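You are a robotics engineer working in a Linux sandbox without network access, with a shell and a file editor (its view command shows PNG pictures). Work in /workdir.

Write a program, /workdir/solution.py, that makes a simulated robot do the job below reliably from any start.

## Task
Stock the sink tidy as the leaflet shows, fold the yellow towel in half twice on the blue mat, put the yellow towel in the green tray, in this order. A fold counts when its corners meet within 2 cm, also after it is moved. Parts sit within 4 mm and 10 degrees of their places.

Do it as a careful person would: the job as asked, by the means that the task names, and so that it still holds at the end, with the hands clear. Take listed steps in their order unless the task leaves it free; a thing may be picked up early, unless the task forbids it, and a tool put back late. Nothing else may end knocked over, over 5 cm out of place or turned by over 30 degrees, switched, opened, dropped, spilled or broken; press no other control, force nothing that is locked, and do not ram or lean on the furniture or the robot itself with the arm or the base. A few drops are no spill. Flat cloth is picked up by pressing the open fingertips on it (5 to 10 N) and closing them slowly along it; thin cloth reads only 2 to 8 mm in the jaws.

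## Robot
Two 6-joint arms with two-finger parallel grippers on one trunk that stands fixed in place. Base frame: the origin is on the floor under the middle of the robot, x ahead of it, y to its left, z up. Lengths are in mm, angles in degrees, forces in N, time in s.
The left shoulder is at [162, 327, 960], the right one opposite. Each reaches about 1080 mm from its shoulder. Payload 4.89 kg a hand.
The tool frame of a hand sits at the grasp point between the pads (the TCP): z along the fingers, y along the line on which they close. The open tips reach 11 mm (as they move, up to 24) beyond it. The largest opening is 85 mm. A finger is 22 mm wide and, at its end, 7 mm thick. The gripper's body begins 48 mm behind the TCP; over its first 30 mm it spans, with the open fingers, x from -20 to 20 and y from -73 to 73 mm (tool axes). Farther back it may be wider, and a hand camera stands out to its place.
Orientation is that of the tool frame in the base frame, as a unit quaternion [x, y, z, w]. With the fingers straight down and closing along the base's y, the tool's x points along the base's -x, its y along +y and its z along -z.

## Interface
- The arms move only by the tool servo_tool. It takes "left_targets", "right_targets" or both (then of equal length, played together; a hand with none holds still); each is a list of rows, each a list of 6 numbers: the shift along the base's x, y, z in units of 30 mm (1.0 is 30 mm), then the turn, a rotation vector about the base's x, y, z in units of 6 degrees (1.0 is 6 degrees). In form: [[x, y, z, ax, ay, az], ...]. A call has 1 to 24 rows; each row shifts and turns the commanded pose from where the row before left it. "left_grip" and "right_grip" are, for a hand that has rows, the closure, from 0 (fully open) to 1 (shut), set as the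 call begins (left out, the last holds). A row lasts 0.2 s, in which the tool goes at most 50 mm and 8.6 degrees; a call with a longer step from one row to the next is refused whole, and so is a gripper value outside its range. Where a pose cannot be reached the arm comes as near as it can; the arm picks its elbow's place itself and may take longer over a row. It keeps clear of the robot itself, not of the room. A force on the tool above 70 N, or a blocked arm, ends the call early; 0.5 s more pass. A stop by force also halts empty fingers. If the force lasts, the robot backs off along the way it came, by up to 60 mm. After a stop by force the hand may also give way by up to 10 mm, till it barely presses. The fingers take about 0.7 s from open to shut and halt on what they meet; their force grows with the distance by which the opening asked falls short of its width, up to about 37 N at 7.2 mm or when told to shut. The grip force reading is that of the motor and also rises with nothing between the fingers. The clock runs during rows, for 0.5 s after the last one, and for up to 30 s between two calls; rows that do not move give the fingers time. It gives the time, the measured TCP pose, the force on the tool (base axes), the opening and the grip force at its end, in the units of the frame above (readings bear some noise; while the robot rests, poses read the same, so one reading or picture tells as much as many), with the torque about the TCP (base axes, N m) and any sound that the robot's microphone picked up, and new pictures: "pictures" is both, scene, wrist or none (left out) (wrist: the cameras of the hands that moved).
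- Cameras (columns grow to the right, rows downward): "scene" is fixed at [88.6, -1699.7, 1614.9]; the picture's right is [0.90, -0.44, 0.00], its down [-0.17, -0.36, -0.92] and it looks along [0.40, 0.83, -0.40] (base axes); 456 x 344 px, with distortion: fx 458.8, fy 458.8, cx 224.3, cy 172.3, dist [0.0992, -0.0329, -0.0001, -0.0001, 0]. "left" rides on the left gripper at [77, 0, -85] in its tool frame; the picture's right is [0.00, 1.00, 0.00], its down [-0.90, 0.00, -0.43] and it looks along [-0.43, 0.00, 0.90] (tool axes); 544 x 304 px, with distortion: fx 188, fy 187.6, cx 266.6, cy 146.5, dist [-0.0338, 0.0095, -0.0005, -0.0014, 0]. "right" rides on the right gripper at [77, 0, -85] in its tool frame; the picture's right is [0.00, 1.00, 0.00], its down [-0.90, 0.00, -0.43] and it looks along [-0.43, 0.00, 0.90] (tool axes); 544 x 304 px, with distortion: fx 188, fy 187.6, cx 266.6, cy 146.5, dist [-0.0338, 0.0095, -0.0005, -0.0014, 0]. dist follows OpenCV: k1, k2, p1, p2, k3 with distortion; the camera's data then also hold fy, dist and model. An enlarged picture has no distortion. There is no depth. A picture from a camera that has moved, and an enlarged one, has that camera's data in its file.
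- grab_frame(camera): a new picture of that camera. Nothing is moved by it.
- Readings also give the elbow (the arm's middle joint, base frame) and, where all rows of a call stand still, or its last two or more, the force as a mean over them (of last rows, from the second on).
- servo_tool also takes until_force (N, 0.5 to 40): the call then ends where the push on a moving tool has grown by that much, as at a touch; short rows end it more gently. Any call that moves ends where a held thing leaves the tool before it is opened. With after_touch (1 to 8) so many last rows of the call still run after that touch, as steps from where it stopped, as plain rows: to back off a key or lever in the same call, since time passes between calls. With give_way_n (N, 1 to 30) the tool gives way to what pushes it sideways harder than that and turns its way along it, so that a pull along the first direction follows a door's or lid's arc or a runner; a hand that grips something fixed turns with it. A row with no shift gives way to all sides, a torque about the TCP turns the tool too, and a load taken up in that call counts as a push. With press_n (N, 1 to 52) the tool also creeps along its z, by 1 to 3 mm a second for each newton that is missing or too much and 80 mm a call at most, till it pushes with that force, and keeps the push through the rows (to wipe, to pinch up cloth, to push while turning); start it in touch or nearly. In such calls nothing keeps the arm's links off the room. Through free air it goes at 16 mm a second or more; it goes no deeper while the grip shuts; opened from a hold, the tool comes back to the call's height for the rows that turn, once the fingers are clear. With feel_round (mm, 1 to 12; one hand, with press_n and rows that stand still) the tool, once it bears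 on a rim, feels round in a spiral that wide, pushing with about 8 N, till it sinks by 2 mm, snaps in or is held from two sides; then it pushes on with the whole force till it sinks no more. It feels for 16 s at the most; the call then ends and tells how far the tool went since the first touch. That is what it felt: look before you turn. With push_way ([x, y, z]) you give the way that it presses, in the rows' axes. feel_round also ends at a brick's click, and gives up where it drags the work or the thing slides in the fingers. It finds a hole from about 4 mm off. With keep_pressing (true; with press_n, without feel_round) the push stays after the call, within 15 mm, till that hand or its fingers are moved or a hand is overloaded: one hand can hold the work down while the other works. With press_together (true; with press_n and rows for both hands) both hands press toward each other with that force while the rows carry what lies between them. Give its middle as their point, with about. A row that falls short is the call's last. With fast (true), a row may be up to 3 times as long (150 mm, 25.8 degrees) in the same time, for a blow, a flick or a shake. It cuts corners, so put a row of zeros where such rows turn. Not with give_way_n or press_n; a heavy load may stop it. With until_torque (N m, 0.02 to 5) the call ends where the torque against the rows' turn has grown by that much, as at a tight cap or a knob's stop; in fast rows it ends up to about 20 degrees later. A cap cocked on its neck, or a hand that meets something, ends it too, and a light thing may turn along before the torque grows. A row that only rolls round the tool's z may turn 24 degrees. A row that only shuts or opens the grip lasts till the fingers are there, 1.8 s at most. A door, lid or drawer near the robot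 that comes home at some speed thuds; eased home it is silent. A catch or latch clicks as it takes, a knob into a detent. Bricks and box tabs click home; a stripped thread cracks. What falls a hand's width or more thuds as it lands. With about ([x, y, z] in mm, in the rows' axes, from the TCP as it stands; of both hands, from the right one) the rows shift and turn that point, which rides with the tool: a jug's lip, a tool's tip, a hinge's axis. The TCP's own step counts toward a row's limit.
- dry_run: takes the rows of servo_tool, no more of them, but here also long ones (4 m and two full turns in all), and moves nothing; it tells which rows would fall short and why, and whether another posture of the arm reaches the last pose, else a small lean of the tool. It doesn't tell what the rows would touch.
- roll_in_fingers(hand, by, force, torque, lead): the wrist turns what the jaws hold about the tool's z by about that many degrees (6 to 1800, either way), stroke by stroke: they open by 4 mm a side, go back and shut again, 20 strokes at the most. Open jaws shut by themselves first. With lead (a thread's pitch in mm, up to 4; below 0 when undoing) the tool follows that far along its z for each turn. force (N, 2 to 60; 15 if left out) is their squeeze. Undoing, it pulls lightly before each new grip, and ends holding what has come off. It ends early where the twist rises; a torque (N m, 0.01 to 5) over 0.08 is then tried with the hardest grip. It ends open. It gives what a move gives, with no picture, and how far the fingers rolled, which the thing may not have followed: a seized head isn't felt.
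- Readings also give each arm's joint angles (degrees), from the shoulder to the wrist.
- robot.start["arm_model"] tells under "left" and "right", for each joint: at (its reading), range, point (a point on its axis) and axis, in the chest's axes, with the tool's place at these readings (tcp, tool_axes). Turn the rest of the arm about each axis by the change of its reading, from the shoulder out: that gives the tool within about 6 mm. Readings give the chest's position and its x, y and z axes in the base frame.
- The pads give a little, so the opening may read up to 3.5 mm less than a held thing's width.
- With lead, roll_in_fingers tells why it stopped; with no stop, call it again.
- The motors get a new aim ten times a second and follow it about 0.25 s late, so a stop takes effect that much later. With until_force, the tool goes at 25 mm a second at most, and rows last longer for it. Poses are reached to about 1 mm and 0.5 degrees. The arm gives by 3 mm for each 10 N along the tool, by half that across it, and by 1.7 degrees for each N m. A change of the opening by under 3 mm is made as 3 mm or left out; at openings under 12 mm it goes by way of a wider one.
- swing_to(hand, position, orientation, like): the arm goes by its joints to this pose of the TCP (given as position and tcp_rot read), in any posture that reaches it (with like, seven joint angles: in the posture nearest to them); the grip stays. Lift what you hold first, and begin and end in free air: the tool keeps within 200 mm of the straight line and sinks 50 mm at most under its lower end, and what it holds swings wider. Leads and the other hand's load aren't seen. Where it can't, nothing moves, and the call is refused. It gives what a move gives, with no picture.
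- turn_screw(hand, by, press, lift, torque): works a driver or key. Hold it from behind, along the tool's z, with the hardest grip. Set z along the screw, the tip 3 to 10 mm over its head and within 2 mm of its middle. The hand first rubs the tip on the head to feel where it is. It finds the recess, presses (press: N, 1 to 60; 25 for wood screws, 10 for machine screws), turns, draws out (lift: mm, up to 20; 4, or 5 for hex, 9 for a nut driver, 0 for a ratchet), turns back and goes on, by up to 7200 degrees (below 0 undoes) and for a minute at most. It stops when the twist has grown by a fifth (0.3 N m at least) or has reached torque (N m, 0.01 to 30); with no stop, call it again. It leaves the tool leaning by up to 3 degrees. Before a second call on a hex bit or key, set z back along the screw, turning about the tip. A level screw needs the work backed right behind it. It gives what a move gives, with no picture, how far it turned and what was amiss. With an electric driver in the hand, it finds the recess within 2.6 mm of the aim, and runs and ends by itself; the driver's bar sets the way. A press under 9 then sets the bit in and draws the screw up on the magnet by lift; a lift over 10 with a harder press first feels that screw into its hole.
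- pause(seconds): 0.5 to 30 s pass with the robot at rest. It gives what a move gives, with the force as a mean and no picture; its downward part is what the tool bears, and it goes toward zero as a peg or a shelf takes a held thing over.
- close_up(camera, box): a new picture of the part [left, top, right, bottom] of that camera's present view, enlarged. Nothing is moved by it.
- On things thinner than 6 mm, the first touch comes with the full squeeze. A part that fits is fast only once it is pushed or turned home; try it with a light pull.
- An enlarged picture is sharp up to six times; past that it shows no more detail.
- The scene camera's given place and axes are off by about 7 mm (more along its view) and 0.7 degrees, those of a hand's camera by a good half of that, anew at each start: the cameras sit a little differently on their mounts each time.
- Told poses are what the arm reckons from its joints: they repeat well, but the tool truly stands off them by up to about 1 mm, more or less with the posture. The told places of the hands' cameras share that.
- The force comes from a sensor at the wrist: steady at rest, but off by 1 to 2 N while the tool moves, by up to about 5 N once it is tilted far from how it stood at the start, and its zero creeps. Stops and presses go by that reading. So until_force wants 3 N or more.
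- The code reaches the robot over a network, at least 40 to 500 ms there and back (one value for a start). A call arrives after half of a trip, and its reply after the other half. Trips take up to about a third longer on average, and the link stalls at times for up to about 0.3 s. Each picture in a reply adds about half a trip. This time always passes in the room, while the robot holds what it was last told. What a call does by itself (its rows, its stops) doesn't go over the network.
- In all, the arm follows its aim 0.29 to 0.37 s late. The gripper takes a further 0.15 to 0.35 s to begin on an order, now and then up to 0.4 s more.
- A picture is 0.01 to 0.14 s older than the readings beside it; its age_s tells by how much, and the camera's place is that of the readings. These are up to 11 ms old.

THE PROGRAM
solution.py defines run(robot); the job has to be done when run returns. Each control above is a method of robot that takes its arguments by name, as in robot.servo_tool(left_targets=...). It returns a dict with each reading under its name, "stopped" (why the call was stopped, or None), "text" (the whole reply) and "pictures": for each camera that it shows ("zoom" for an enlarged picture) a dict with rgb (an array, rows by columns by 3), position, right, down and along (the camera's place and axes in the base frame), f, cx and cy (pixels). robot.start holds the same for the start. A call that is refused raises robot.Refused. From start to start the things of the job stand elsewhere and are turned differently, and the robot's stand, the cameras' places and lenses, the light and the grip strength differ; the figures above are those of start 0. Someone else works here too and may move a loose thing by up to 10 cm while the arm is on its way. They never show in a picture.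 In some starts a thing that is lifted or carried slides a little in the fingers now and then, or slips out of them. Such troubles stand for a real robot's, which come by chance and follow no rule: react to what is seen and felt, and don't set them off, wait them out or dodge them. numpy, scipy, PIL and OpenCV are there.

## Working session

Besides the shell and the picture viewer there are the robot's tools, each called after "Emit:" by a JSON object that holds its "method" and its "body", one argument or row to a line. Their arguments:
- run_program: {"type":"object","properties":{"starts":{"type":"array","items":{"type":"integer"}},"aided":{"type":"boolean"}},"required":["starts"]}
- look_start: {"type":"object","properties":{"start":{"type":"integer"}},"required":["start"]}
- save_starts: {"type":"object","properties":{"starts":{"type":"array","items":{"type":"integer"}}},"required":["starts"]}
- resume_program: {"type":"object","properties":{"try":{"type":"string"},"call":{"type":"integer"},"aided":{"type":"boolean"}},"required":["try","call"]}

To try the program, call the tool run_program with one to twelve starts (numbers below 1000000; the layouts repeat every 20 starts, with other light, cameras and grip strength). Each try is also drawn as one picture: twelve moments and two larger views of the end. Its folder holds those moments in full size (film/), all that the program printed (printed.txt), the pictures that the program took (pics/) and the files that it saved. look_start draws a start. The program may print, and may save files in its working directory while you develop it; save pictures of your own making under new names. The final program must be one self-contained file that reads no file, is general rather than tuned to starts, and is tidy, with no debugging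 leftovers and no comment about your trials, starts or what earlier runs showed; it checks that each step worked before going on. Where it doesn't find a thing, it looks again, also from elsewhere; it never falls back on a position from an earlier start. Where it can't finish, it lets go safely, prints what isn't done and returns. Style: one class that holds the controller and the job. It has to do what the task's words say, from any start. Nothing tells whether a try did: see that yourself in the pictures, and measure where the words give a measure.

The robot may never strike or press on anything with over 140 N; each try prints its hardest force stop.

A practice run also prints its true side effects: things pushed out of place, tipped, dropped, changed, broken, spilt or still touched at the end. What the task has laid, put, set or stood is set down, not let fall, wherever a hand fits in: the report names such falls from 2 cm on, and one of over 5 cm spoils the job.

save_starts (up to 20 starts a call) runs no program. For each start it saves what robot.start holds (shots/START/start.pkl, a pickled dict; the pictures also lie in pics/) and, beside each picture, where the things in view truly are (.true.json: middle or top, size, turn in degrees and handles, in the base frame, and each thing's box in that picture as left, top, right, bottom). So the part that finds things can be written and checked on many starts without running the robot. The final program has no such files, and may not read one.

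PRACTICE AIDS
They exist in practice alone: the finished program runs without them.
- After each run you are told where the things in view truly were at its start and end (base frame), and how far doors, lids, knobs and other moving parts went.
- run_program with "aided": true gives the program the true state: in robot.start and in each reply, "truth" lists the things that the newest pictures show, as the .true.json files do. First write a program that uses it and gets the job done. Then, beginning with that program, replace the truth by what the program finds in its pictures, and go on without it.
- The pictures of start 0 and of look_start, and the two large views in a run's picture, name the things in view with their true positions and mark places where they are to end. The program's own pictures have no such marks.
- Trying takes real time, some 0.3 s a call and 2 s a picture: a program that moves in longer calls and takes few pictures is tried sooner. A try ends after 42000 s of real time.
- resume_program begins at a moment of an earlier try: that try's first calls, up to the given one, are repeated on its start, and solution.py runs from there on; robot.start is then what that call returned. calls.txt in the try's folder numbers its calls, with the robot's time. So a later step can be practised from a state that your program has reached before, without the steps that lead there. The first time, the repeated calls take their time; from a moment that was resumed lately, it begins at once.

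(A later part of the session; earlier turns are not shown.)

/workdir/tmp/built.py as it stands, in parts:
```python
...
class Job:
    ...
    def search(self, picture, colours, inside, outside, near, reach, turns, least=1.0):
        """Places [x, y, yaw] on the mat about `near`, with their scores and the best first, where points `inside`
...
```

```bash
cd /workdir && cat src/tidy.py
```

```text
from sight import *

SURE = 0.7


class Tidy:
    def socket(self, name):
        return np.r_[self.tidy[:2] + PARTS[name][5] * self.heading(self.tidy[2]), self.tidy[2]]

    def note_part(self, name, place, foot=FOOT):
        ratio, profile = PARTS[name][1:3]
        wide = 2 * max(r for _, r in profile)
        self.parts[name] = place
        if name not in self.homes or abs((place - self.tidy)[:2] @ self.heading(self.tidy[2] + 90)) > 55:
            self.homes[name] = place
        self.blocks[name] = (place[:2], place[2], (wide * (ratio or 0.9), wide * (1 if ratio else 0.9)), foot + profile[-1][0])

    def note_tidy(self, place):
        self.tidy = place
        self.blocks["tidy"] = (place[:2], place[2], (282, 64), FOOT + 22)
        self.blocks["tall socket"] = (self.socket("bottle")[:2], place[2], (50, 50), FOOT + 37)

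    def overview(self, hand, names, fallen=None):
        """Finds the tidy and these parts. Returns the place of the one that may have fallen, if it lies."""
        middle, angle = self.blocks["brown tray"][:2]
        yaw = self.near_turn(angle, self.bearing(self.back), 180)
        for shift, height in ((0, 280), (-50, 350), (50, 350)):
            self.view(hand, middle + shift * self.heading(yaw), height, yaw)
            self.calibrate(hand)
            picture = self.look(hand, self.ring(FOOT, 230) + [*middle, 0])
            tidy = self.find_tidy(picture, np.r_[middle, yaw])
            if tidy is None:
                continue
            self.note_tidy(tidy)
            near = np.r_[middle, tidy[2]]
            fits = {name: self.find_upright(picture, name, near, 250) for name in names}
            merit, lying = self.find_lying(picture, fallen, near, 250) if fallen else (0, None)
            if merit > SURE and merit > fits[fallen][0] + 0.1:
                del fits[fallen]
            if all(merit > SURE for merit, _ in fits.values()):
                for name, (_, place) in fits.items():
                    self.note_part(name, place)
                return None if fallen in fits else lying
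        raise Trouble("the tidy or one of its parts was not found")

    def grip_pose(self, name, place, turn, pitch, foot=FOOT):
        yaw = place[2] + turn
        q = self.pose(place, foot + PARTS[name][3] + 10 + 5 * np.sin(np.radians(pitch)), yaw, pitch * self.heading(yaw))
        q[:3] += 10 * self.rotation(q).apply(UP)
        return q

    def plan_grip(self, name, hands):
        """The hand, its turn against the part and its pitch that best reach both the part and its socket."""
        ratio, width = PARTS[name][1], PARTS[name][4]
        self.blocks.pop(name, None)
        place, socket = self.parts[name], self.socket(name)
        place[2] = socket[2] + ((place[2] - socket[2] + 90) % 180 - 90 if ratio else 0)
        plans = []
        for hand in hands:
            for turn in range(-360, 361, 180 if ratio else 30):
                for pitch in range(0, 37, 6):
                    poses = np.array([self.grip_pose(name, spot, turn, pitch, FOOT + rise)
                                      for spot, rises in ((place, (0, 75)), (socket, (7, 75))) for rise in rises])
                    cost = pitch + self.strain(hand, poses, width + 14) + abs(poses[0, 3] - self.where(hand)[3]) / 12
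                    plans.append((cost + 12 * (turn % 180 > 0), hand, turn, pitch))
        self.note_part(name, place)
        return min(plans)

    def see_socket(self, name, picture):
        """Sights the tidy anew, from close above a socket."""
        socket = self.socket(name)
        points, ways = self.tidy_outline()
        points = points - [PARTS[name][5], 0, 0]
        seen = self.sample(picture["clear"], self.project(picture, self.placed(points, socket)))[0] > 0.5
        place, contrast = self.snap(picture, (points[seen], ways[seen]), self.placed, socket, (4, 4, 0.4))
        if contrast < 0.17 or np.linalg.norm((place - socket)[:2]) > 6.5:
            raise Trouble("the tidy is no longer where it was")
        self.note_tidy(np.r_[place[:2] - PARTS[name][5] * self.heading(place[2]), place[2]])

    def close_look(self, hand, place):
        return self.look(hand, np.vstack([self.ring(z, 65) + [*place[:2], 0] for z in (FOOT, FOOT + 60)]))

    def take(self, name, hand):
        """Grips a part. Returns the turn and the pitch of the hand."""
        profile, height, width = PARTS[name][2:5]
        opening = width + 18
        for _ in range(4):
            _, _, turn, pitch = self.plan_grip(name, [hand])
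            aim = self.parts[name]
            self.travel(hand, self.grip_pose(name, aim, turn, pitch, FOOT + profile[-1][0] - height + 14), opening)
            merit, place = self.find_upright(self.close_look(hand, aim), name, aim, 12)
            if merit < SURE:
                raise Trouble(f"the {name} is no longer where it was")
            self.note_part(name, place)
            if np.linalg.norm((place - aim)[:2]) < 6:
                break
        else:
            raise Trouble(f"the {name} could not be sighted")
        del self.blocks[name]
        self.grip(name, hand, self.grip_pose(name, place, turn, pitch))
        return turn, pitch

    def grip(self, name, hand, goal):
        """Lowers the open fingers beside a part, as far as they go, and shuts them on it."""
        width = PARTS[name][4]
        self.move({hand: [np.r_[goal[:2], self.where(hand)[2] - 8, goal[3:]]]}, gap=width + 18)
        if self.move({hand: [goal]}, step=5, until_force=8):
            self.move({hand: [self.where(hand) + [0, 0, 3, 0, 0, 0]]})
            if self.where(hand)[2] > goal[2] + 24:
                raise Trouble(f"the fingers do not get beside the {name}")
        self.jaws([hand], width - (12 if name == "block" else 7), rows=7)
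        if self.state[hand + "_finger_gap"] > width + 4 or not self.laden(hand):
            raise Trouble(f"the {name} was not gripped")

    def carry(self, name, hand, turn, pitch, start, end):
        """Carries a gripped part low over the other things, from one place to above another."""
        footprint = self.lines(self.ring(0, max(r for _, r in PARTS[name][2]), PARTS[name][1]), pitch=8)[0]
        under = self.placed(footprint, np.linspace(start, end, 20))
        high = FOOT + PARTS[name][6] + 9
        while self.distance(under + high * UP).min() < 7:
            high += 4
        self.must(self.move({hand: [self.grip_pose(name, spot, turn, pitch, high) for spot in (start, end)]}, step=11, rest=1))

    def lower(self, hand, goal):
        """Lowers a gripped part till it stands. Returns how far above its goal that is."""
        if not self.move({hand: [goal + [0, 0, 22, 0, 0, 0]]}, step=8, until_force=5):
            self.move({hand: [goal - [0, 0, 2, 0, 0, 0]]}, step=3, until_force=4)
        return self.where(hand)[2] - goal[2]

    def insert(self, name, hand, goal):
        """Lowers a part into its socket. Where it lands on the rim, it is lifted and tried a little to each side."""
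        rim, lead = PARTS[name][6:]
        axes, lift = np.array([self.heading(goal[3]), self.heading(goal[3] + 90)]), 0
        rings = ((0, 0, 1), (1.7, 0, 6), (2.9, 30, 6), (3.4, 0, 6))
        for shift in (radius * self.heading(first + 60 * k) for radius, first, count in rings for k in range(count)):
            aim, now = goal + [*np.add(shift, (lead, 0)) @ axes, 0, 0, 0, 0], self.where(hand) + [0, 0, lift, 0, 0, 0]
            self.move({hand: [now] * (lift > 0) + [np.r_[aim[:2], now[2], aim[3:]]]})
            if self.lower(hand, aim) < rim - 12:
                return self.note_tidy(self.tidy + [*shift @ axes, 0])
            lift = 6
        raise Trouble(f"the {name} does not go into its socket")

    def leave(self, name, hand):
        profile, height, width = PARTS[name][2:5]
        self.jaws([hand], width + 10)
        self.move({hand: [self.where(hand) + [0, 0, profile[-1][0] - height + 16, 0, 0, 0]]}, step=25, rest=1)

    def put_back(self, name, hand, turn, pitch):
        """Stands the gripped part where it stood before."""
        self.carry(name, hand, turn, pitch, self.socket(name), self.homes[name])
        self.lower(hand, self.grip_pose(name, self.homes[name], turn, pitch, TABLE))
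        self.leave(name, hand)

    def put(self, name, hand, turn, pitch):
        """Sets the gripped part into its socket, or back where it stood if that fails."""
        held = self.state[hand + "_finger_gap"]
        self.carry(name, hand, turn, pitch, self.parts[name], self.socket(name))
        if self.state[hand + "_finger_gap"] < held - 3 or self.state[hand + "_grasp_force"] < 2:
            raise Trouble(f"the {name} slipped out of the fingers")
        try:
            picture = self.close_look(hand, self.socket(name))
            foot = FOOT + self.where(hand)[2] - self.grip_pose(name, self.tidy, turn, pitch)[2]
            body = np.vstack([self.ring(foot + z, r + 2, PARTS[name][1]) for z, r in PARTS[name][2]])
            self.hide(picture, self.placed(body, self.socket(name))[0])
            self.see_socket(name, picture)
            self.insert(name, hand, self.grip_pose(name, self.socket(name), turn, pitch, SEAT))
        except Trouble:
            self.put_back(name, hand, turn, pitch)
            raise
        self.leave(name, hand)
        if not self.seated(name, hand):
            self.grip(name, hand, self.grip_pose(name, self.socket(name), turn, pitch, SEAT + 3))
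            self.put_back(name, hand, turn, pitch)
            raise Trouble(f"the {name} sat askew")

    def seated(self, name, hand):
        picture = self.close_look(hand, self.socket(name))
        merit, place = self.find_upright(picture, name, self.socket(name), 12, SEAT)
        return merit > SURE and np.linalg.norm((place - self.socket(name))[:2]) < 6.8

    def lying_pose(self, name, place, turn, lean):
        """The grip on a lying part, with a lean towards its top and to its left."""
        (thick, _, high), along = self.extent(name), self.heading(place[2])
        point = place[:2] + along * (PARTS[name][3] + 6 - high / 2)
        q = self.pose(point, FOOT + thick / 2, place[2] + turn, np.array(lean) @ [along, self.left_of(along)])
        q[:3] += min(10, thick / 2 - 10) * self.rotation(q).apply(UP)
        return q

    def take_lying(self, name, hand, place, turn, lean):
        """Grips a lying part and lifts it."""
        opening, goal = PARTS[name][4] + 18, self.lying_pose(name, place, turn, lean)
        self.travel(hand, goal + [0, 0, 75, 0, 0, 0], opening, TABLE + 100)
        merit, seen = self.find_lying(self.close_look(hand, place), name, place, 12)
        seen[2] = self.near_turn(seen[2], place[2], 180 if name == "soap" else 360)
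        if merit > SURE and abs(seen[2] - place[2]) < 25:
            goal = self.lying_pose(name, seen, turn, lean)
        self.grip(name, hand, goal)
        self.must(self.move({hand: [goal + [0, 0, 65, 0, 0, 0]]}, step=11))

    def free_spot(self, hand):
        """A bare spot at the mat's front, close to the brown tray."""
        middle = self.blocks["brown tray"][0]
        self.view(hand, middle - 100 * self.back, 300, self.bearing(self.back))
        picture = self.look(hand)
        spots = self.origin + 65 * self.back + np.outer((middle - self.origin) @ self.aside + np.arange(-300, 301, 10), self.aside)
        patch = np.array([(x, y, TABLE) for x in range(-55, 76, 10) for y in range(-60, 61, 10)])
        places = np.c_[spots, np.full(len(spots), self.bearing(self.back))]
        bare = self.sample(self.tint(picture, ["mat"]), self.project(picture, self.placed(patch, places))).mean(1)
        clear = self.distance(self.placed(patch * [1, 1, 0], places)).min(1)
        return spots[np.argmax(bare + np.minimum(clear, 15) / 60 - np.linalg.norm(spots - middle, axis=1) / 2000)]

    def stand_up(self, name, hand, place):
        """Stands a fallen part up. It is laid on the mat with its top to the front and taken anew, aslant: half a
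        roll of the wrist then turns it upright."""
        self.blocks.pop(name, None)
        width, spot, facing = PARTS[name][4], self.free_spot(hand), self.bearing(self.back)
        bench = np.r_[spot, self.near_turn(facing + 180, place[2])]

        def strain(turn, lean):
            poses = [self.lying_pose(name, at, turn, lean) + [0, 0, up, 0, 0, 0] for at in (place, bench) for up in (8, 75)]
            return self.strain(hand, poses, width + 14) + np.hypot(*lean)

        rolls = (0,) if PARTS[name][1] else range(-24, 25, 8)
        turn, lean = min(itertools.product(range(-540, 541, 180), itertools.product(range(-24, 25, 8), rolls)), key=lambda plan: strain(*plan))
        self.take_lying(name, hand, place, turn, lean)
        start, end = self.lying_pose(name, place, turn, lean), self.lying_pose(name, bench, turn, lean) - [0, 0, FOOT - TABLE, 0, 0, 0]
        under = np.linspace(start, end, 20)[:, None, :3] + self.ring(-self.extent(name)[0] / 2, self.extent(name)[2] / 2 + 12)
        up = next(up for up in range(65, 400, 10) if self.distance(under + up * UP).min() > 5)
        self.must(self.move({hand: [q + [0, 0, up, 0, 0, 0] for q in (start, end)]}, step=16))
        self.lower(hand, end)
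        self.jaws([hand], width + 14)
        self.move({hand: [end + [0, 0, 75, 0, 0, 0]]}, step=16)
        self.take_lying(name, hand, bench, facing - bench[2], (-45, 0))
        rolled = self.where(hand) + [0, 0, 25, 0, 0, 0]
        rolled[3] = self.near_turn(rolled[3] + 180, self.azimuth(hand, spot))
        self.must(self.move({hand: [rolled]}))
        goal = np.r_[spot, TABLE + PARTS[name][3] + 2, rolled[3:]]
        self.must(self.move({hand: [np.r_[spot, rolled[2:]]]}, step=11))
        self.lower(hand, goal)
        self.jaws([hand], width + 14)
        self.move({hand: [self.where(hand) + [*-self.back * ahead, up, 0, 0, 0] for ahead, up in ((45, 45), (60, 130))]}, step=16)
        self.note_part(name, np.r_[spot - 6 * self.back, facing], TABLE)

    def stock_tidy(self):
        hand = self.near
        self.park(OTHER[hand])
        names = list(PARTS)
        self.overview(hand, names)
        for name in PARTS:
            for attempt in range(6):
                try:
                    lying = self.overview(hand, names, name) if attempt else None
                    if lying is not None:
                        self.stand_up(name, hand, lying)
                    self.put(name, hand, *self.take(name, hand))
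                    break
                except (Trouble, self.robot.Refused) as trouble:
                    print(f"Trying again: {trouble}.")
                    if self.laden(hand):
                        self.move({hand: [self.where(hand) - [0, 0, self.where(hand)[2] - FOOT, 0, 0, 0]]}, step=5, until_force=5)
                    self.jaws([hand], PARTS[name][4] + 18)
            else:
                raise Trouble(f"the {name} is not in the tidy")
            self.note_part(name, self.socket(name), SEAT)
            names.remove(name)
        self.park(hand)
```

```bash
cd /workdir && grep -vE "^  mv|^ pic|^  jaws" runs/067_start404/log.txt | cut -c1-170 | head -90; cat runs/067_start404/printed.txt | head
```

```text
   mount left [1.0, 1.8, -3.7, -0.3] 0.76 0.76
   mount right [2.2, 3.2, -5.1, 0.2] 0.6 0.6
survey back [ 1. -0.] origin [620, -220] {'green tray': ([856, -528], 0, [272, 208]), 'brown tray': ([818, 104], 180, [332, 192])} 
   mount left [1.0, 1.8, -3.7, -0.3] 0.76 0.69
   tidy [-0.9, 0.3, -0.1] score 0.37
   part bottle [0.3, 0.2, -0.1] merit 1.53
   part brush [0.3, -0.4, -0.1] merit 1.64
   part stopper [0.6, -0.1, -0.1] merit 1.83
   part block [0.8, 0.3, 0.1] merit 1.44
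   part soap [0.4, 0.1, -0.6] merit 1.85
   part bottle [0.8, 0.1, -0.1] merit 1.23
TOOK bottle (0, 12) 42.0 25.8
   socket bottle [-1.0, 0.0, -0.1] 0.55
   ! 39.5 stopped in row 9 (left hand): the force on the tool changed by as much []
   part bottle [0.1, 0.0, -0.1] merit 1.1
SEATED bottle True [-1.6, -0.9] [751.0, 879.0] 0 t 42.4
   part brush [0.1, -0.0, -0.1] merit 1.49
TOOK brush (0, 0) 49.2 41.6
   socket brush [-1.1, 0.2, -0.2] 0.46
   ! 60.1 stopped in row 9 (left hand): the force on the tool changed by as much []
   part brush [-4.8, 2.2, -0.2] merit 1.46
SEATED brush True [-0.3, -0.8] [751.0, 813.0] 0 t 62.8
   part stopper [-50.8, 8.5, -1.2] merit -0.08
   mount left [1.0, 1.8, -3.7, -0.3] 0.76 0.69
   tidy [-0.6, 0.0, -0.2] score 0.38
   part stopper [-0.9, 0.3, -1.2] merit 1.67
   part block [1.1, 0.5, 0.6] merit 1.36
   part soap [0.7, -0.1, -0.8] merit 1.87
   lying stopper [-7.7, -0.4, -88.2] [855, 129, 274] merit 1.31 tilt 0 [744.0, 776.0]
   part stopper [-0.5, 0.8, -1.2] merit 1.58
TOOK stopper (0, 0) 14.0 27.1
   socket stopper [-1.1, 0.4, -0.2] 0.48
   part stopper [-0.3, 1.1, -1.2] merit 1.55
SEATED stopper True [-0.9, -0.8] [751.0, 783.0] 0 t 95.0
   part block [1.8, 0.5, -0.1] merit 1.26
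TOOK block (0, 0) 37.5 6.1
   socket block [-1.0, 0.5, -0.0] 0.42
   ! 111.4 stopped in row 9 (left hand): the force on the tool changed by as much []
   part block [-0.3, 0.3, 0.1] merit 1.85
SEATED block True [-0.0, -0.9] [751.0, 793.0] 0 t 114.1
   part soap [0.9, 0.3, -0.3] merit 1.31
TOOK soap (0, 0) 48.0 41.9
   socket soap [-1.1, 0.4, -0.4] 0.33
   ! 128.2 stopped in row 2 (left hand): the force on the tool changed by as much []
   ! 130.4 stopped in row 1 (left hand): the force on the tool changed by as much []
   ! 132.8 stopped in row 2 (left hand): the force on the tool changed by as much []
   ! 135.2 stopped in row 2 (left hand): the force on the tool changed by as much []
   ! 137.5 stopped in row 1 (left hand): the force on the tool changed by as much []
   ! 139.8 stopped in row 2 (left hand): the force on the tool changed by as much []
   ! 142.1 stopped in row 1 (left hand): the force on the tool changed by as much []
   ! 144.4 stopped in row 2 (left hand): the force on the tool changed by as much []
   ! 146.8 stopped in row 2 (left hand): the force on the tool changed by as much []
   ! 149.1 stopped in row 2 (left hand): the force on the tool changed by as much []
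   ! 151.4 stopped in row 2 (left hand): the force on the tool changed by as much []
   ! 153.7 stopped in row 2 (left hand): the force on the tool changed by as much []
   ! 156.2 stopped in row 2 (left hand): the force on the tool changed by as much []
   ! 158.5 stopped in row 2 (left hand): the force on the tool changed by as much []
   ! 160.8 stopped in row 2 (left hand): the force on the tool changed by as much []
   ! 163.9 stopped in row 2 (left hand): the force on the tool changed by as much []
   ! 167.1 stopped in row 2 (left hand): the force on the tool changed by as much []
   ! 169.4 stopped in row 2 (left hand): the force on the tool changed by as much []
   ! 171.7 stopped in row 2 (left hand): the force on the tool changed by as much []
   ! 176.1 stopped in row 2 (left hand): the force on the tool changed by as much []
   mount left [1.0, 1.8, -3.7, -0.3] 0.76 0.72
   tidy [-0.0, 0.6, 0.6] score 0.35
   part soap [1.6, -3.3, -1.6] merit 1.81
   lying soap [-6.4, -3.5, 0.3] [666, 141, 0] merit 1.76 tilt 0 [751.0, 791.0]
   part soap [7.6, -4.0, -0.1] merit 1.4
TOOK soap (0, 0) 48.0 42.1
   socket soap [-3.7, 0.6, -0.4] 0.36
   ! 199.0 stopped in row 7 (left hand): the force on the tool changed by as much []
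   part soap [3.6, -0.2, -0.3] merit 1.66
SEATED soap False [4.0, -1.0] [754.0, 794.0] 61 t 201.5
   ! 211.1 stopped in row 2 (left hand): the force on the tool changed by as much []
   mount left [1.0, 1.8, -3.7, -0.3] 0.76 0.69
   tidy [0.2, 0.5, 0.1] score 0.34
   part soap [7.1, -0.5, 2.0] merit 1.63
   lying soap [-0.6, 0.5, 1.4] [682, 144, -5] merit 1.93 tilt 90 [765.0, 789.0]
   lying soap [11.7, -6.0, -0.1] [695, 138, -6] merit 1.46 tilt 90 [765.0, 789.0]
   ! 232.5 stopped in row 14 (left hand): the force on the tool changed by as muc []
   lying soap [-3.3, -0.0, 1.6] [696, -77, 170] merit 1.09 tilt 90 [740.0, 764.0]
   ! 278.3 stopped in row 7 (left hand): the force on the tool changed by as much []
   part soap [1.2, -0.3, -5.6] merit 0.98
   part soap [1.5, -2.1, 0.4] merit 1.01
TOOK soap (-180, 0) 48.0 41.9
   socket soap [-0.7, 5.3, -0.9] 0.23
   ! 306.4 stopped in row 8 (left hand): the force on the tool changed by as much []
   mount left [1.0, 1.8, -3.7, -0.3] 0.76 0.69
   tidy [-0.5, 0.9, 0.1] score 0.35
   part soap [1.2, 2.4, 0.3] merit 1.39
Trying again: the stopper is no longer where it was.
Trying again: the soap does not go into its socket.
Trying again: the soap sat askew.
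Trying again: the tidy is no longer where it was.
Trying again: the soap sat askew.
Trying again: the soap slipped out of the fingers.
Trying again: the soap sat askew.
FAIL Trouble('the soap is not in the tidy')
Trying again: a move ended early: fell short.
FAIL Trouble('a move ended early: fell short')
```

```bash
cd /workdir && awk '/TOOK soap/{n++} n==1' runs/067_start404/log.txt | cut -c1-170 | head -22; echo ...; awk '/TOOK soap/{n++} n==1' runs/067_start404/log.txt | cut -c1-170 | tail -32; grep -n "^PARTS" -A10 src/sight.py; grep -n "^FOOT\|^SEAT" src/sight.py
```

```text
TOOK soap (0, 0) 48.0 41.9
  mv carry 125.3 {'l': [699, 52, 794, 1, 0, 0]} [('l', [18, 184])] ap 391 err [0.5] gap [48.0, 85.2] 
 pic 025_putl call 78
   socket soap [-1.1, 0.4, -0.4] 0.33
  mv insert 126.3 {'l': [700, 52, 794, 1, 0, 0]} [('l', [27, 183])] ap 390 err [0.4] gap [48.0, 85.2] 
  mv lower 127.2 {'l': [700, 52, 792, 1, 0, 0]} [('l', [26, 181])] ap 391 err [1.6] gap [48.0, 85.2] 
   ! 128.2 stopped in row 2 (left hand): the force on the tool changed by as much []
  mv lower 128.2 {'l': [700, 52, 768, 1, 0, 0]} [('l', [9, 184])] ap 391 err [25.6] gap [48.0, 85.2] stopped in row 2 (left hand): the force 
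  mv insert 129.3 {'l': [702, 52, 800, 1, 0, 0]} [('l', [27, 181])] ap 391 err [0.9] gap [48.0, 85.2] 
   ! 130.4 stopped in row 1 (left hand): the force on the tool changed by as much []
  mv lower 130.4 {'l': [702, 52, 792, 1, 0, 0]} [('l', [25, 181])] ap 390 err [4.2] gap [48.0, 85.2] stopped in row 1 (left hand): the force 
  mv insert 131.5 {'l': [701, 54, 802, 1, 0, 0]} [('l', [27, 180])] ap 391 err [0.7] gap [48.0, 85.2] 
   ! 132.8 stopped in row 2 (left hand): the force on the tool changed by as much []
  mv lower 132.8 {'l': [701, 54, 792, 1, 0, 0]} [('l', [26, 180])] ap 390 err [4.1] gap [48.0, 85.2] stopped in row 2 (left hand): the force 
  mv insert 133.8 {'l': [699, 54, 802, 1, 0, 0]} [('l', [27, 182])] ap 390 err [0.4] gap [48.0, 85.2] 
   ! 135.2 stopped in row 2 (left hand): the force on the tool changed by as much []
  mv lower 135.2 {'l': [699, 54, 792, 1, 0, 0]} [('l', [27, 183])] ap 390 err [1.9] gap [48.0, 85.2] stopped in row 2 (left hand): the force 
  mv insert 136.2 {'l': [698, 52, 800, 1, 0, 0]} [('l', [29, 184])] ap 390 err [0.7] gap [48.0, 85.2] 
   ! 137.5 stopped in row 1 (left hand): the force on the tool changed by as much []
  mv lower 137.5 {'l': [698, 52, 792, 1, 0, 0]} [('l', [28, 183])] ap 390 err [1.8] gap [48.0, 85.2] stopped in row 1 (left hand): the force 
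  mv insert 138.5 {'l': [699, 51, 800, 1, 0, 0]} [('l', [29, 182])] ap 389 err [1.0] gap [48.0, 85.2] 
   ! 139.8 stopped in row 2 (left hand): the force on the tool changed by as much []
...
  mv lower 160.8 {'l': [702, 55, 792, 1, 0, 0]} [('l', [25, 183])] ap 392 err [3.9] gap [48.0, 85.2] stopped in row 2 (left hand): the force 
  mv insert 162.7 {'l': [698, 55, 802, 1, 0, 0]} [('l', [27, 182])] ap 391 err [0.6] gap [48.0, 85.2] 
   ! 163.9 stopped in row 2 (left hand): the force on the tool changed by as much []
  mv lower 163.9 {'l': [698, 55, 792, 1, 0, 0]} [('l', [28, 186])] ap 391 err [4.2] gap [48.0, 85.2] stopped in row 2 (left hand): the force 
  mv insert 165.8 {'l': [697, 52, 802, 1, 0, 0]} [('l', [30, 183])] ap 389 err [1.3] gap [48.0, 85.2] 
   ! 167.1 stopped in row 2 (left hand): the force on the tool changed by as much []
  mv lower 167.1 {'l': [697, 52, 792, 1, 0, 0]} [('l', [29, 185])] ap 390 err [4.2] gap [48.0, 85.2] stopped in row 2 (left hand): the force 
  mv insert 168.1 {'l': [698, 49, 802, 1, 0, 0]} [('l', [31, 182])] ap 389 err [0.2] gap [48.0, 85.2] 
   ! 169.4 stopped in row 2 (left hand): the force on the tool changed by as much []
  mv lower 169.4 {'l': [698, 49, 792, 1, 0, 0]} [('l', [28, 182])] ap 389 err [3.7] gap [48.0, 85.2] stopped in row 2 (left hand): the force 
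  mv insert 170.4 {'l': [702, 49, 802, 1, 0, 0]} [('l', [29, 179])] ap 389 err [1.0] gap [48.0, 85.2] 
   ! 171.7 stopped in row 2 (left hand): the force on the tool changed by as much []
  mv lower 171.7 {'l': [702, 49, 792, 1, 0, 0]} [('l', [25, 180])] ap 390 err [4.1] gap [48.0, 85.2] stopped in row 2 (left hand): the force 
  mv carry 174.6 {'l': [672, 144, 794, 1, 0, 0]} [('l', [26, 180])] ap 389 err [0.8] gap [48.0, 85.2] 
   ! 176.1 stopped in row 2 (left hand): the force on the tool changed by as much []
  mv lower 176.1 {'l': [672, 144, 781, 1, 0, 0]} [('l', [36, 250])] ap 410 err [1.0] gap [48.0, 85.2] stopped in row 2 (left hand): the force 
  jaws 58 [(58.0, 0.1)]
  mv leave 178.6 {'l': [672, 144, 817, 1, 0, 0]} [('l', [37, 245])] ap 405 err [0.9] gap [58.0, 85.2] 
  jaws 66 [(66.0, 0.0)]
  mv travel 181.9 {'l': [791, 104, 1020, 0, 0, 0]} [('l', [60, 58])] ap 404 err [0.8] gap [84.8, 85.2] 
 pic 026_calibratel call 124
   mount left [1.0, 1.8, -3.7, -0.3] 0.76 0.72
 pic 027_overviewl call 125
   tidy [-0.0, 0.6, 0.6] score 0.35
   part soap [1.6, -3.3, -1.6] merit 1.81
   lying soap [-6.4, -3.5, 0.3] [666, 141, 0] merit 1.76 tilt 0 [751.0, 791.0]
  mv travel 187.6 {'l': [674, 141, 796, -2, 0, 0]} [('l', [24, 58])] ap 406 err [0.3] gap [66.0, 85.2] 
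 pic 028_takel call 127
   part soap [7.6, -4.0, -0.1] merit 1.4
  mv grip 189.1 {'l': [680, 140, 788, 0, 0, 0]} [('l', [29, 243])] ap 409 err [1.6] gap [66.0, 85.2] 
  mv grip 190.7 {'l': [680, 140, 763, 0, 0, 0]} [('l', [4, 241])] ap 413 err [1.3] gap [66.0, 85.2] 
  jaws 41 [(48.0, 42.1)]
22:PARTS = {
23-    "bottle": (("green",), None, [(2, 22), (38, 22), (68, 22), (86, 22), (104, 11), (120, 11), (120, 3), (128, 3)], 62, 44, 109.6, 37, 0.8),
24-    "brush": (("wood",), None, [(0, 24.5), (22, 24.5), (23.5, 26), (30, 25), (33, 11), (43, 13), (49, 16.5), (61, 16)], 19, 49, 46.3, 21, 0.4),
25-    "stopper": (("black",), None, [(1, 15.5), (10, 18), (10, 7), (32, 7)], 18, 14, -12.1, 21, 0.6),
26-    "block": (("moss",), 2 / 3, [(0, 24), (34, 24), (42, 24)], 14.5, 48, -64.0, 22, 2.1),
27-    "soap": (("pink", "glare"), 1 / 2, [(2, 23.5), (38, 23.5)], 19, 48, -115.0, 22, 1.2),
28-}
29-FINGER = (77, 70, 63)
30-FOOT = TABLE + 4
31-SEAT = FOOT + 7
32-
30:FOOT = TABLE + 4
31:SEAT = FOOT + 7
```

```bash
cd /workdir && ls runs/067_start404/ runs/067_start404/film | head -80; ls runs/067_start404/pics | head -50
```

```text
runs/067_start404/:
001_calibratel.pkl
002_surveyl.pkl
003_calibrater.pkl
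004_surveyr.pkl
005_surveyl.pkl
006_surveyr.pkl
007_calibratel.pkl
008_overviewl.pkl
009_takel.pkl
010_putl.pkl
011_seatedl.pkl
012_takel.pkl
013_putl.pkl
014_seatedl.pkl
015_takel.pkl
016_calibratel.pkl
017_overviewl.pkl
018_takel.pkl
019_putl.pkl
020_seatedl.pkl
021_takel.pkl
022_putl.pkl
023_seatedl.pkl
024_takel.pkl
025_putl.pkl
026_calibratel.pkl
027_overviewl.pkl
028_takel.pkl
029_putl.pkl
030_seatedl.pkl
031_calibratel.pkl
032_overviewl.pkl
033_free_spotl.pkl
034_take_lyingl.pkl
035_take_lyingl.pkl
036_takel.pkl
037_takel.pkl
038_putl.pkl
039_calibratel.pkl
040_overviewl.pkl
041_takel.pkl
042_putl.pkl
043_seatedl.pkl
044_calibratel.pkl
045_overviewl.pkl
046_takel.pkl
047_calibratel.pkl
048_overviewl.pkl
049_takel.pkl
050_putl.pkl
051_seatedl.pkl
052_calibratel.pkl
053_find_brinkl.pkl
054_spread_outl.pkl
055_spread_outl.pkl
056_straddlel.pkl
057_take_firstr.pkl
058_taut.png
059_lay_forward_hang.png
060_layoff.png
061_end.png
calls.txt
film
film.png
log.txt
pics
printed.txt
solution.py

runs/067_start404/film:
00_0s.png
01_28s.png
02_57s.png
03_82s.png
04_107s.png
05_134s.png
06_175s.png
07_225s.png
08_280s.png
000_left.json
000_left.png
000_right.json
000_right.png
000_scene.json
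000_scene.png
003_zoom.json
003_zoom.png
004_left.json
004_left.png
005_zoom.json
005_zoom.png
006_right.json
006_right.png
009_left.json
009_left.png
010_right.json
010_right.png
014_zoom.json
014_zoom.png
015_zoom.json
015_zoom.png
018_zoom.json
018_zoom.png
025_zoom.json
025_zoom.png
032_zoom.json
032_zoom.png
034_zoom.json
034_zoom.png
041_zoom.json
041_zoom.png
049_zoom.json
049_zoom.png
051_zoom.json
051_zoom.png
055_zoom.json
055_zoom.png
056_zoom.json
056_zoom.png
059_zoom.json
059_zoom.png
065_zoom.json
065_zoom.png
073_zoom.json
073_zoom.png
075_zoom.json
075_zoom.png
082_zoom.json
082_zoom.png
```

```bash
cd /workdir && cat tmp/pk.py | head -30; python3 tmp/pk.py 3 330 '067_start404/024*pkl' '067_start404/025*pkl' '067_start404/028*pkl' '067_start404/029*pkl' '067_start404/030*pkl' '067_start404/038*pkl'
```

```text
# pk.py cols height glob... : montage of pkl/png pictures (wrist pictures turned upright)
import sys,cv2,glob,pickle,numpy as np
cols,h=int(sys.argv[1]),int(sys.argv[2]); T=[]; w=int(h*1.5)
for g in sys.argv[3:]:
    for f in sorted(glob.glob('/workdir/runs/'+g)):
        im=cv2.imread(f) if f.endswith('png') else pickle.load(open(f,'rb'))['pic']['rgb'][::-1,::-1,::-1]
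        k=min(w/im.shape[1],h/im.shape[0]); im=cv2.resize(im,(int(im.shape[1]*k),int(im.shape[0]*k)),interpolation=cv2.INTER_AREA)
        im=np.pad(im,((0,h-im.shape[0]),(0,w-im.shape[1]),(0,0))).copy(); p=f.split('/')
        cv2.putText(im,p[3].replace('_start','/')+' '+p[-1][:-4],(3,12),0,.42,(255,255,255),1); T.append(im)
T+=[0*T[0]]*(-len(T)%cols); cv2.imwrite('/workdir/tmp/m.png',np.vstack([np.hstack(T[i:i+cols]) for i in range(0,len(T),cols)]))
```

View /workdir/tmp/m.png

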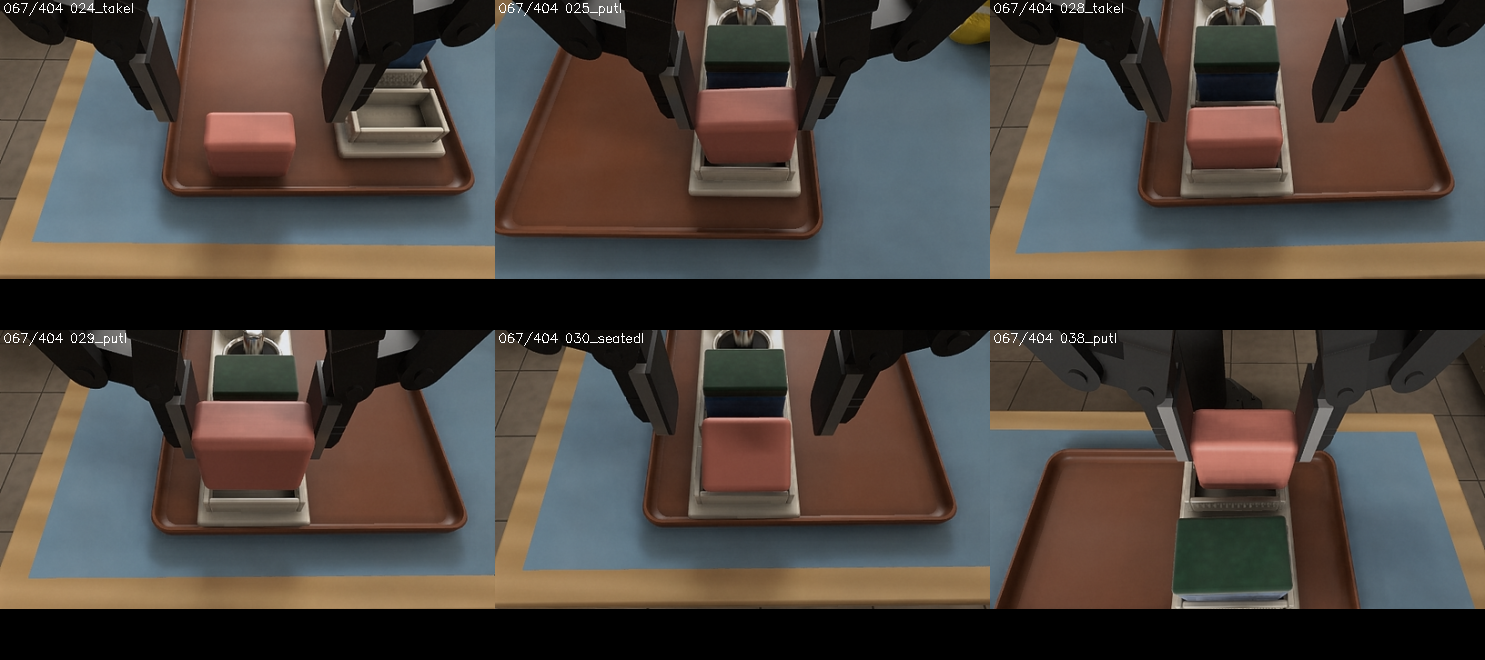

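```bash
cd /workdir && cat > tmp/sl.py <<'E'
import re,glob,sys
for f in sorted(glob.glob('runs/0[3-6]*/log.txt')):
    L=open(f).read().split('\n'); name=None; out=[]; cur=[]
    for l in L:
        if l.startswith('TOOK'): 
            name=l.split()[1]; cur=[]; out.append((name,cur))
        if name and l.startswith('  mv lower'):
            m=re.search(r"\[(\d+), (-?\d+), (\d+),.*err \[([\d.]+)\].*\] (.*)$",l)
            if m and 'stopped' in m[5]: cur.append(int(m[3])+round(float(m[4])))
        if name and l.startswith('SEATED'): cur.append(l.split()[2][0]); name=None
    base={'bottle':812,'brush':770,'stopper':769,'block':765,'soap':770}
    for n,c in out:
        z=[x-base[n] if not isinstance(x,str) else x for x in c]
        if any(not isinstance(x,str) and x>3 for x in z) or 'T' not in z: print(f[5:-8],n,z)
E
python3 tmp/sl.py | cut -c1-150 | tail -70; grep -c TOOK runs/0[3-6]*/log.txt | awk -F: '{s+=$2} END{print s}'
```

```text
064_start343 soap [13, 14, 14, 13, 0, 'T']
064_start345 bottle [5, 'T']
064_start347 brush [15, 15, 15, 15, 15, 15, 14, 16, 15, 15, 15, -6]
064_start347 brush [18, 18, 18, 18, 18, 18, 4, 'F']
064_start347 brush [13, 14, 14, 14, 14, 14, 'T']
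064_start350 block [16, 16, 4, 'T']
064_start350 soap [14, 14, 0, 'T']
064_start351 brush []
064_start351 block [17, 17, 3, 'T']
064_start351 soap [14, 0, 'T']
064_start354 soap [14, 0, 'T']
064_start355 brush [9, 9, 9, 'T']
064_start358 bottle [30, 31, 1, 'T']
064_start358 brush []
064_start358 brush [7, 'F']
064_start358 brush [14, 14, 0, 'T']
064_start358 soap [15, 14, 14, 15, 15, 15, 15, 15, 15, 15, 15, -7]
064_start358 soap [14, 14, 0, 'T']
065_start362 bottle [4, 'T']
065_start362 block [16, 16, 16, 2, 'T']
065_start362 soap [15, 1, 'T']
065_start363 block [16, 16, 15, 2, 'F']
065_start363 block [20, 20, 19, 8, 'T']
065_start365 block [15, 16, 15, 1, 'T']
065_start366 block [16, 15, 15, 2, 'T']
065_start368 soap [14, 14, 14, 14, 0, 'T']
065_start371 block [15, 15, 15, 1, 'T']
065_start372 soap [13, 13, 13, 13, -1, 'T']
065_start373 bottle []
065_start375 soap [14, 14, 14, 14, 0, 'T']
065_start378 soap [14, 14, 14, 14, 0, 'T']
065_start379 soap [14, 14, 14, 0, 'T']
066_start380 bottle [4, 'T']
066_start383 bottle [-54, -6]
066_start383 bottle [35, 35, 34, 5, 'T']
066_start385 bottle [4, 'T']
066_start385 block [19, 19, 19, 19, 6, 'T']
066_start386 brush []
066_start386 soap [14, 14, 0, 'T']
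066_start388 bottle [-6]
066_start388 bottle [5, 'T']
066_start388 soap [15, 15, 14, 1, 'T']
066_start389 block [15, 15, 15, 1, 'T']
066_start391 bottle [4, 'T']
066_start393 block [18, 18, 18, 5, 'T']
066_start395 soap [14, 14, 14, 14, 0, 'T']
066_start398 brush [-13]
066_start398 brush [18, 18, 18, 18, 17, 18, 18, 18, 18, 4, 'T']
066_start398 block [16, 15, 15, 15, 1, 'T']
066_start398 soap [15, 15, 15, 1, 'T']
067_start385 bottle [4, 'T']
067_start385 soap [4, 'T']
067_start389 brush [14, 14, 14, 14, 13, 14, 14, 14, 14, 14, 14, 15, 14, 14, 14, 14, 14, 14, 14, -7]
067_start389 block [16, 16, 15, 2, 'T']
067_start395 brush [4, 'T']
067_start395 block [19, 19, 19, 5, 'T']
067_start402 brush [14, 14, 14, 14, 0, 'T']
067_start402 block [16, 16, 16, 2, 'T']
067_start402 soap [14, 14, 14, 14, 0, 'T']
067_start404 soap [24, 26, 26, 24, 24, 24, 26, 26, 26, 26, 27, 26, 26, 26, 26, 26, 26, 26, 26, 12]
067_start404 soap [8, 'F']
067_start404 soap [-6]
067_start404 soap [18, 18, 18, 4, 'F']
067_start404 soap []
067_start404 soap [4, 'F']
067_start412 soap [13, 13, 13, 13, 'T']
067_start414 block [16, 16, 16, 2, 'T']
067_start416 bottle [5, 'T']
067_start416 block [16, 16, 16, 2, 'T']
067_start417 soap [14, 14, 14, 0, 'T']
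423
```

```bash
cd /workdir && cat > tmp/sl2.py <<'E'
import re,glob,sys,collections,numpy as np
R=collections.defaultdict(list)
for f in sorted(glob.glob('runs/06[5-7]*/log.txt')):
    L=open(f).read().split('\n'); name=None; part=None
    for l in L:
        if l.startswith('   part'): part=l
        if l.startswith('TOOK'): name=l.split()[1]; n=0; took=l; pe=re.search(r'\[(.*?)\]',part)[1]; se=None
        if name and l.startswith('   socket'): se=re.search(r'\[(.*?)\]',l)[1]
        if name and l.startswith('  mv insert'): n+=1
        if name and l.startswith('SEATED'):
            t=re.search(r'\((-?\d+), (\d+)\)',took)
            R[name].append((n,f[5:8]+f[14:17],int(t[1]),pe,se,re.search(r'\[(.*?)\]',l)[1],l.split()[2][0])); name=None
for k,v in R.items():
    print(k,collections.Counter(x[0] for x in v))
for k in('soap','block'):
    for x in sorted(R[k]): print(k,*x,sep=' | ')
E
python3 tmp/sl2.py | cut -c1-120
```

```text
bottle Counter({1: 34, 4: 1})
brush Counter({1: 33, 10: 1, 5: 1})
stopper Counter({1: 35})
block Counter({1: 21, 4: 13, 5: 2})
soap Counter({1: 23, 5: 7, 4: 5, 2: 1, 3: 1})
soap | 1 | 065363 | 0 | 0.9, 0.8, 0.7 | -1.2, 0.7, -0.0 | 0.0, -0.0 | T
soap | 1 | 065364 | 0 | 1.0, -0.2, -0.1 | -0.8, 0.1, -0.3 | 0.0, 1.0 | T
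soap | 1 | 065365 | 0 | -0.2, 0.7, -0.2 | -0.5, -0.1, -0.0 | -0.2, 0.0 | T
soap | 1 | 065366 | 0 | 0.5, -1.1, -0.1 | 0.1, -1.0, 0.0 | -0.6, -0.9 | T
soap | 1 | 065371 | 0 | 1.0, -0.3, -1.0 | -1.2, -0.1, -0.3 | -0.6, 0.1 | T
soap | 1 | 066380 | 0 | 0.6, -0.3, -0.4 | -1.2, -0.8, 0.1 | -0.5, -0.9 | T
soap | 1 | 066381 | 0 | -1.3, -0.2, -0.4 | -2.0, -0.5, -0.1 | -0.0, -0.0 | T
soap | 1 | 066383 | 0 | -0.5, 0.7, -0.1 | -1.9, -1.2, 0.2 | -1.0, -1.0 | T
soap | 1 | 066385 | 0 | 0.0, 0.9, -1.0 | -1.0, 0.2, -0.4 | -0.1, 1.0 | T
soap | 1 | 066387 | 0 | 1.4, 0.2, 0.4 | -0.0, -0.1, 0.1 | -0.2, -0.0 | T
soap | 1 | 066389 | 0 | -0.0, 0.5, 0.0 | -1.1, -1.1, -0.2 | -0.6, -1.9 | T
soap | 1 | 066391 | 0 | 0.4, -0.6, -0.4 | -1.2, 0.5, -0.1 | -1.6, 0.2 | T
soap | 1 | 066393 | 0 | 0.4, 0.1, -0.3 | -0.6, 0.5, 0.1 | -0.1, 1.0 | T
soap | 1 | 067385 | 0 | 0.1, 0.3, -0.7 | -0.9, 0.1, -0.4 | -0.1, 1.0 | T
soap | 1 | 067386 | 0 | 0.7, -0.5, -0.6 | -0.4, -0.4, -0.5 | -0.4, 0.1 | T
soap | 1 | 067389 | 0 | -0.5, 0.3, 0.0 | -0.9, -1.5, 0.4 | 0.4, -2.0 | T
soap | 1 | 067395 | 0 | 1.0, 0.1, 0.6 | -0.5, 0.2, -0.2 | 0.3, -1.0 | T
soap | 1 | 067404 | 0 | -1.2, 0.6, 0.9 | -4.7, 0.2, -0.5 | -2.0, -1.0 | F
soap | 1 | 067404 | 0 | 7.6, -4.0, -0.1 | -3.7, 0.6, -0.4 | 4.0, -1.0 | F
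soap | 1 | 067410 | 0 | 1.4, -0.5, -0.2 | -0.1, 0.2, -0.1 | -0.3, 0.0 | T
soap | 1 | 067414 | 0 | 0.6, 0.1, -0.5 | -0.6, -0.5, 0.6 | -0.2, -1.1 | T
soap | 1 | 067416 | 0 | 0.7, -0.6, -0.4 | -0.7, -0.5, -0.4 | -0.3, -1.0 | T
soap | 1 | 067418 | 0 | -0.3, -0.5, 0.4 | -1.0, -0.3, -0.4 | -1.2, 0.1 | T
soap | 2 | 065362 | 0 | 3.0, -0.1, 0.6 | -1.9, -0.7, -0.5 | -1.9, -1.3 | T
soap | 3 | 066386 | 0 | 1.3, -1.1, -0.5 | -0.2, -1.3, -0.4 | 0.0, 1.0 | T
soap | 4 | 065379 | 0 | 0.4, -0.5, 0.1 | -0.9, -0.0, 0.3 | -1.1, 0.9 | T
soap | 4 | 066388 | 0 | -0.3, 0.3, -0.1 | -2.0, 0.8, -0.4 | -1.0, 2.0 | T
soap | 4 | 066398 | 0 | 1.8, -1.6, 0.2 | 0.3, -0.9, 0.4 | -1.1, 0.1 | T
soap | 4 | 067404 | 0 | -2.1, -0.5, 0.3 | -4.7, 1.2, -0.4 | -2.0, 1.0 | F
soap | 4 | 067417 | 0 | -1.5, -1.1, -0.8 | -1.7, -0.6, -0.8 | 0.5, 1.0 | T
soap | 5 | 065368 | 0 | 1.0, 1.2, -0.1 | -0.4, 0.8, -0.1 | -1.0, 0.0 | T
soap | 5 | 065372 | 0 | 1.0, -0.7, 0.4 | -0.1, 0.8, 0.4 | -1.4, 0.1 | T
soap | 5 | 065375 | 0 | 1.9, -0.6, -0.0 | 0.5, -0.2, -0.1 | -2.0, 0.8 | T
soap | 5 | 065378 | 0 | -0.6, -1.1, 0.2 | -1.3, -0.6, -0.2 | -1.2, 0.1 | T
soap | 5 | 066395 | 0 | 1.5, 0.1, 0.2 | -0.7, 0.2, -0.9 | -1.7, -1.2 | T
soap | 5 | 067402 | 0 | 0.4, 0.1, -0.1 | -1.6, -0.6, 0.6 | -2.1, -0.3 | T
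soap | 5 | 067412 | 0 | 0.5, 0.1, 0.2 | -1.0, 0.2, 0.1 | -0.5, -0.9 | T
block | 1 | 065364 | 0 | 2.2, -0.3, 0.1 | -1.2, 0.3, 0.0 | -2.0, 0.2 | T
block | 1 | 065368 | 0 | 1.8, 0.7, -0.1 | -0.4, 0.6, -0.1 | -2.0, 0.0 | T
block | 1 | 065372 | 0 | 2.0, 1.1, 0.3 | -0.3, 0.9, 0.5 | -0.2, 0.6 | T
block | 1 | 065375 | 0 | 2.3, -0.4, -0.0 | 0.6, -1.0, 0.4 | 0.6, -0.7 | T
block | 1 | 065378 | 0 | 0.4, -0.9, -0.0 | -1.4, -0.8, -0.1 | -0.1, -0.6 | T
block | 1 | 065379 | 0 | 1.3, -0.1, 0.1 | -1.1, -0.2, 0.1 | -1.0, -0.3 | T
block | 1 | 066380 | 0 | 1.2, -0.5, -0.2 | -0.9, -0.5, 0.1 | -0.3, -0.4 | T
block | 1 | 066381 | 0 | -0.2, -0.2, -0.1 | -2.6, -0.7, -0.4 | -0.0, -0.1 | T
block | 1 | 066383 | 0 | 0.5, 0.1, -0.1 | -1.9, -0.9, 0.2 | -1.0, -1.1 | T
block | 1 | 066386 | 0 | 1.9, -0.6, -0.1 | -0.3, -1.1, -0.2 | -0.8, -1.0 | T
block | 1 | 066387 | 0 | 1.9, -0.3, 1.4 | -0.5, -0.2, -0.1 | -1.1, -0.4 | T
block | 1 | 066388 | 0 | 1.0, 0.2, -0.3 | -1.3, 0.7, -0.1 | -1.0, 0.0 | T
block | 1 | 066391 | 0 | 1.0, 0.1, -0.3 | -0.8, 0.6, -0.0 | -0.2, 1.7 | T
block | 1 | 066395 | 0 | 2.0, 0.7, 0.3 | 0.1, 0.5, -0.1 | -0.4, -0.9 | T
block | 1 | 067385 | 0 | 0.9, 0.3, -0.6 | -0.7, 0.0, -0.5 | -0.1, -0.6 | T
block | 1 | 067386 | 0 | 1.4, 0.1, -0.4 | -0.6, -0.3, -0.2 | 0.2, -0.0 | T
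block | 1 | 067404 | 0 | 1.8, 0.5, -0.1 | -1.0, 0.5, -0.0 | -0.0, -0.9 | T
block | 1 | 067410 | 0 | 1.7, 0.2, 0.1 | -0.4, 0.3, -0.1 | -0.1, 0.5 | T
block | 1 | 067412 | 0 | 1.3, 0.2, -0.2 | -1.2, 0.5, 0.4 | -0.3, -0.4 | T
block | 1 | 067417 | 0 | 0.3, -0.7, -0.8 | -2.2, -0.3, -0.7 | -0.3, 0.7 | T
block | 1 | 067418 | 0 | 0.9, -0.3, -0.3 | -0.7, 0.1, 0.2 | -0.1, -0.6 | T
block | 4 | 065362 | 0 | 1.0, 0.5, 0.0 | -1.8, -0.3, 0.0 | -1.3, 0.5 | T
block | 4 | 065363 | 0 | 1.2, -0.2, 0.7 | -1.1, -0.3, 0.1 | 0.0, 2.0 | F
block | 4 | 065363 | 0 | 1.4, 0.7, 1.1 | -1.2, 0.4, -0.4 | -1.0, 1.0 | T
block | 4 | 065365 | 0 | -0.4, 0.5, -0.1 | -0.7, 0.2, 0.1 | -0.0, 1.4 | T
block | 4 | 065366 | 0 | 1.6, -0.5, -0.2 | -0.0, -0.7, 0.3 | -0.8, 0.1 | T
block | 4 | 065371 | 0 | 1.7, -0.8, -0.7 | -0.8, -0.3, -0.5 | -0.3, 0.7 | T
block | 4 | 066389 | 0 | 1.5, 0.7, -0.1 | -1.4, -0.2, 0.4 | -1.2, 0.7 | T
block | 4 | 066393 | 0 | 1.5, -0.4, -0.2 | -0.5, 0.0, -0.1 | -1.1, 1.7 | T
block | 4 | 067389 | 0 | 1.6, 0.6, 0.0 | -0.6, -0.6, 0.3 | -0.2, 0.6 | T
block | 4 | 067395 | 0 | 1.8, 0.5, 0.2 | -0.4, 0.3, 0.1 | 0.4, 1.3 | T
block | 4 | 067402 | 0 | 0.7, 0.3, 1.0 | -1.9, -0.4, 0.1 | -0.3, 0.7 | T
block | 4 | 067414 | 0 | 1.7, 1.1, 0.2 | -0.7, -0.0, 0.7 | -0.5, 0.5 | T
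block | 4 | 067416 | 0 | 1.3, -0.4, -0.6 | -0.7, -0.3, -0.2 | 0.1, 1.2 | T
block | 5 | 066385 | 0 | 0.6, 0.7, -1.0 | -1.0, 0.4, -0.7 | -1.1, 0.4 | T
block | 5 | 066398 | 0 | 1.9, -1.2, 0.7 | -0.1, -0.6, 0.8 | -0.1, -0.8 | T
```

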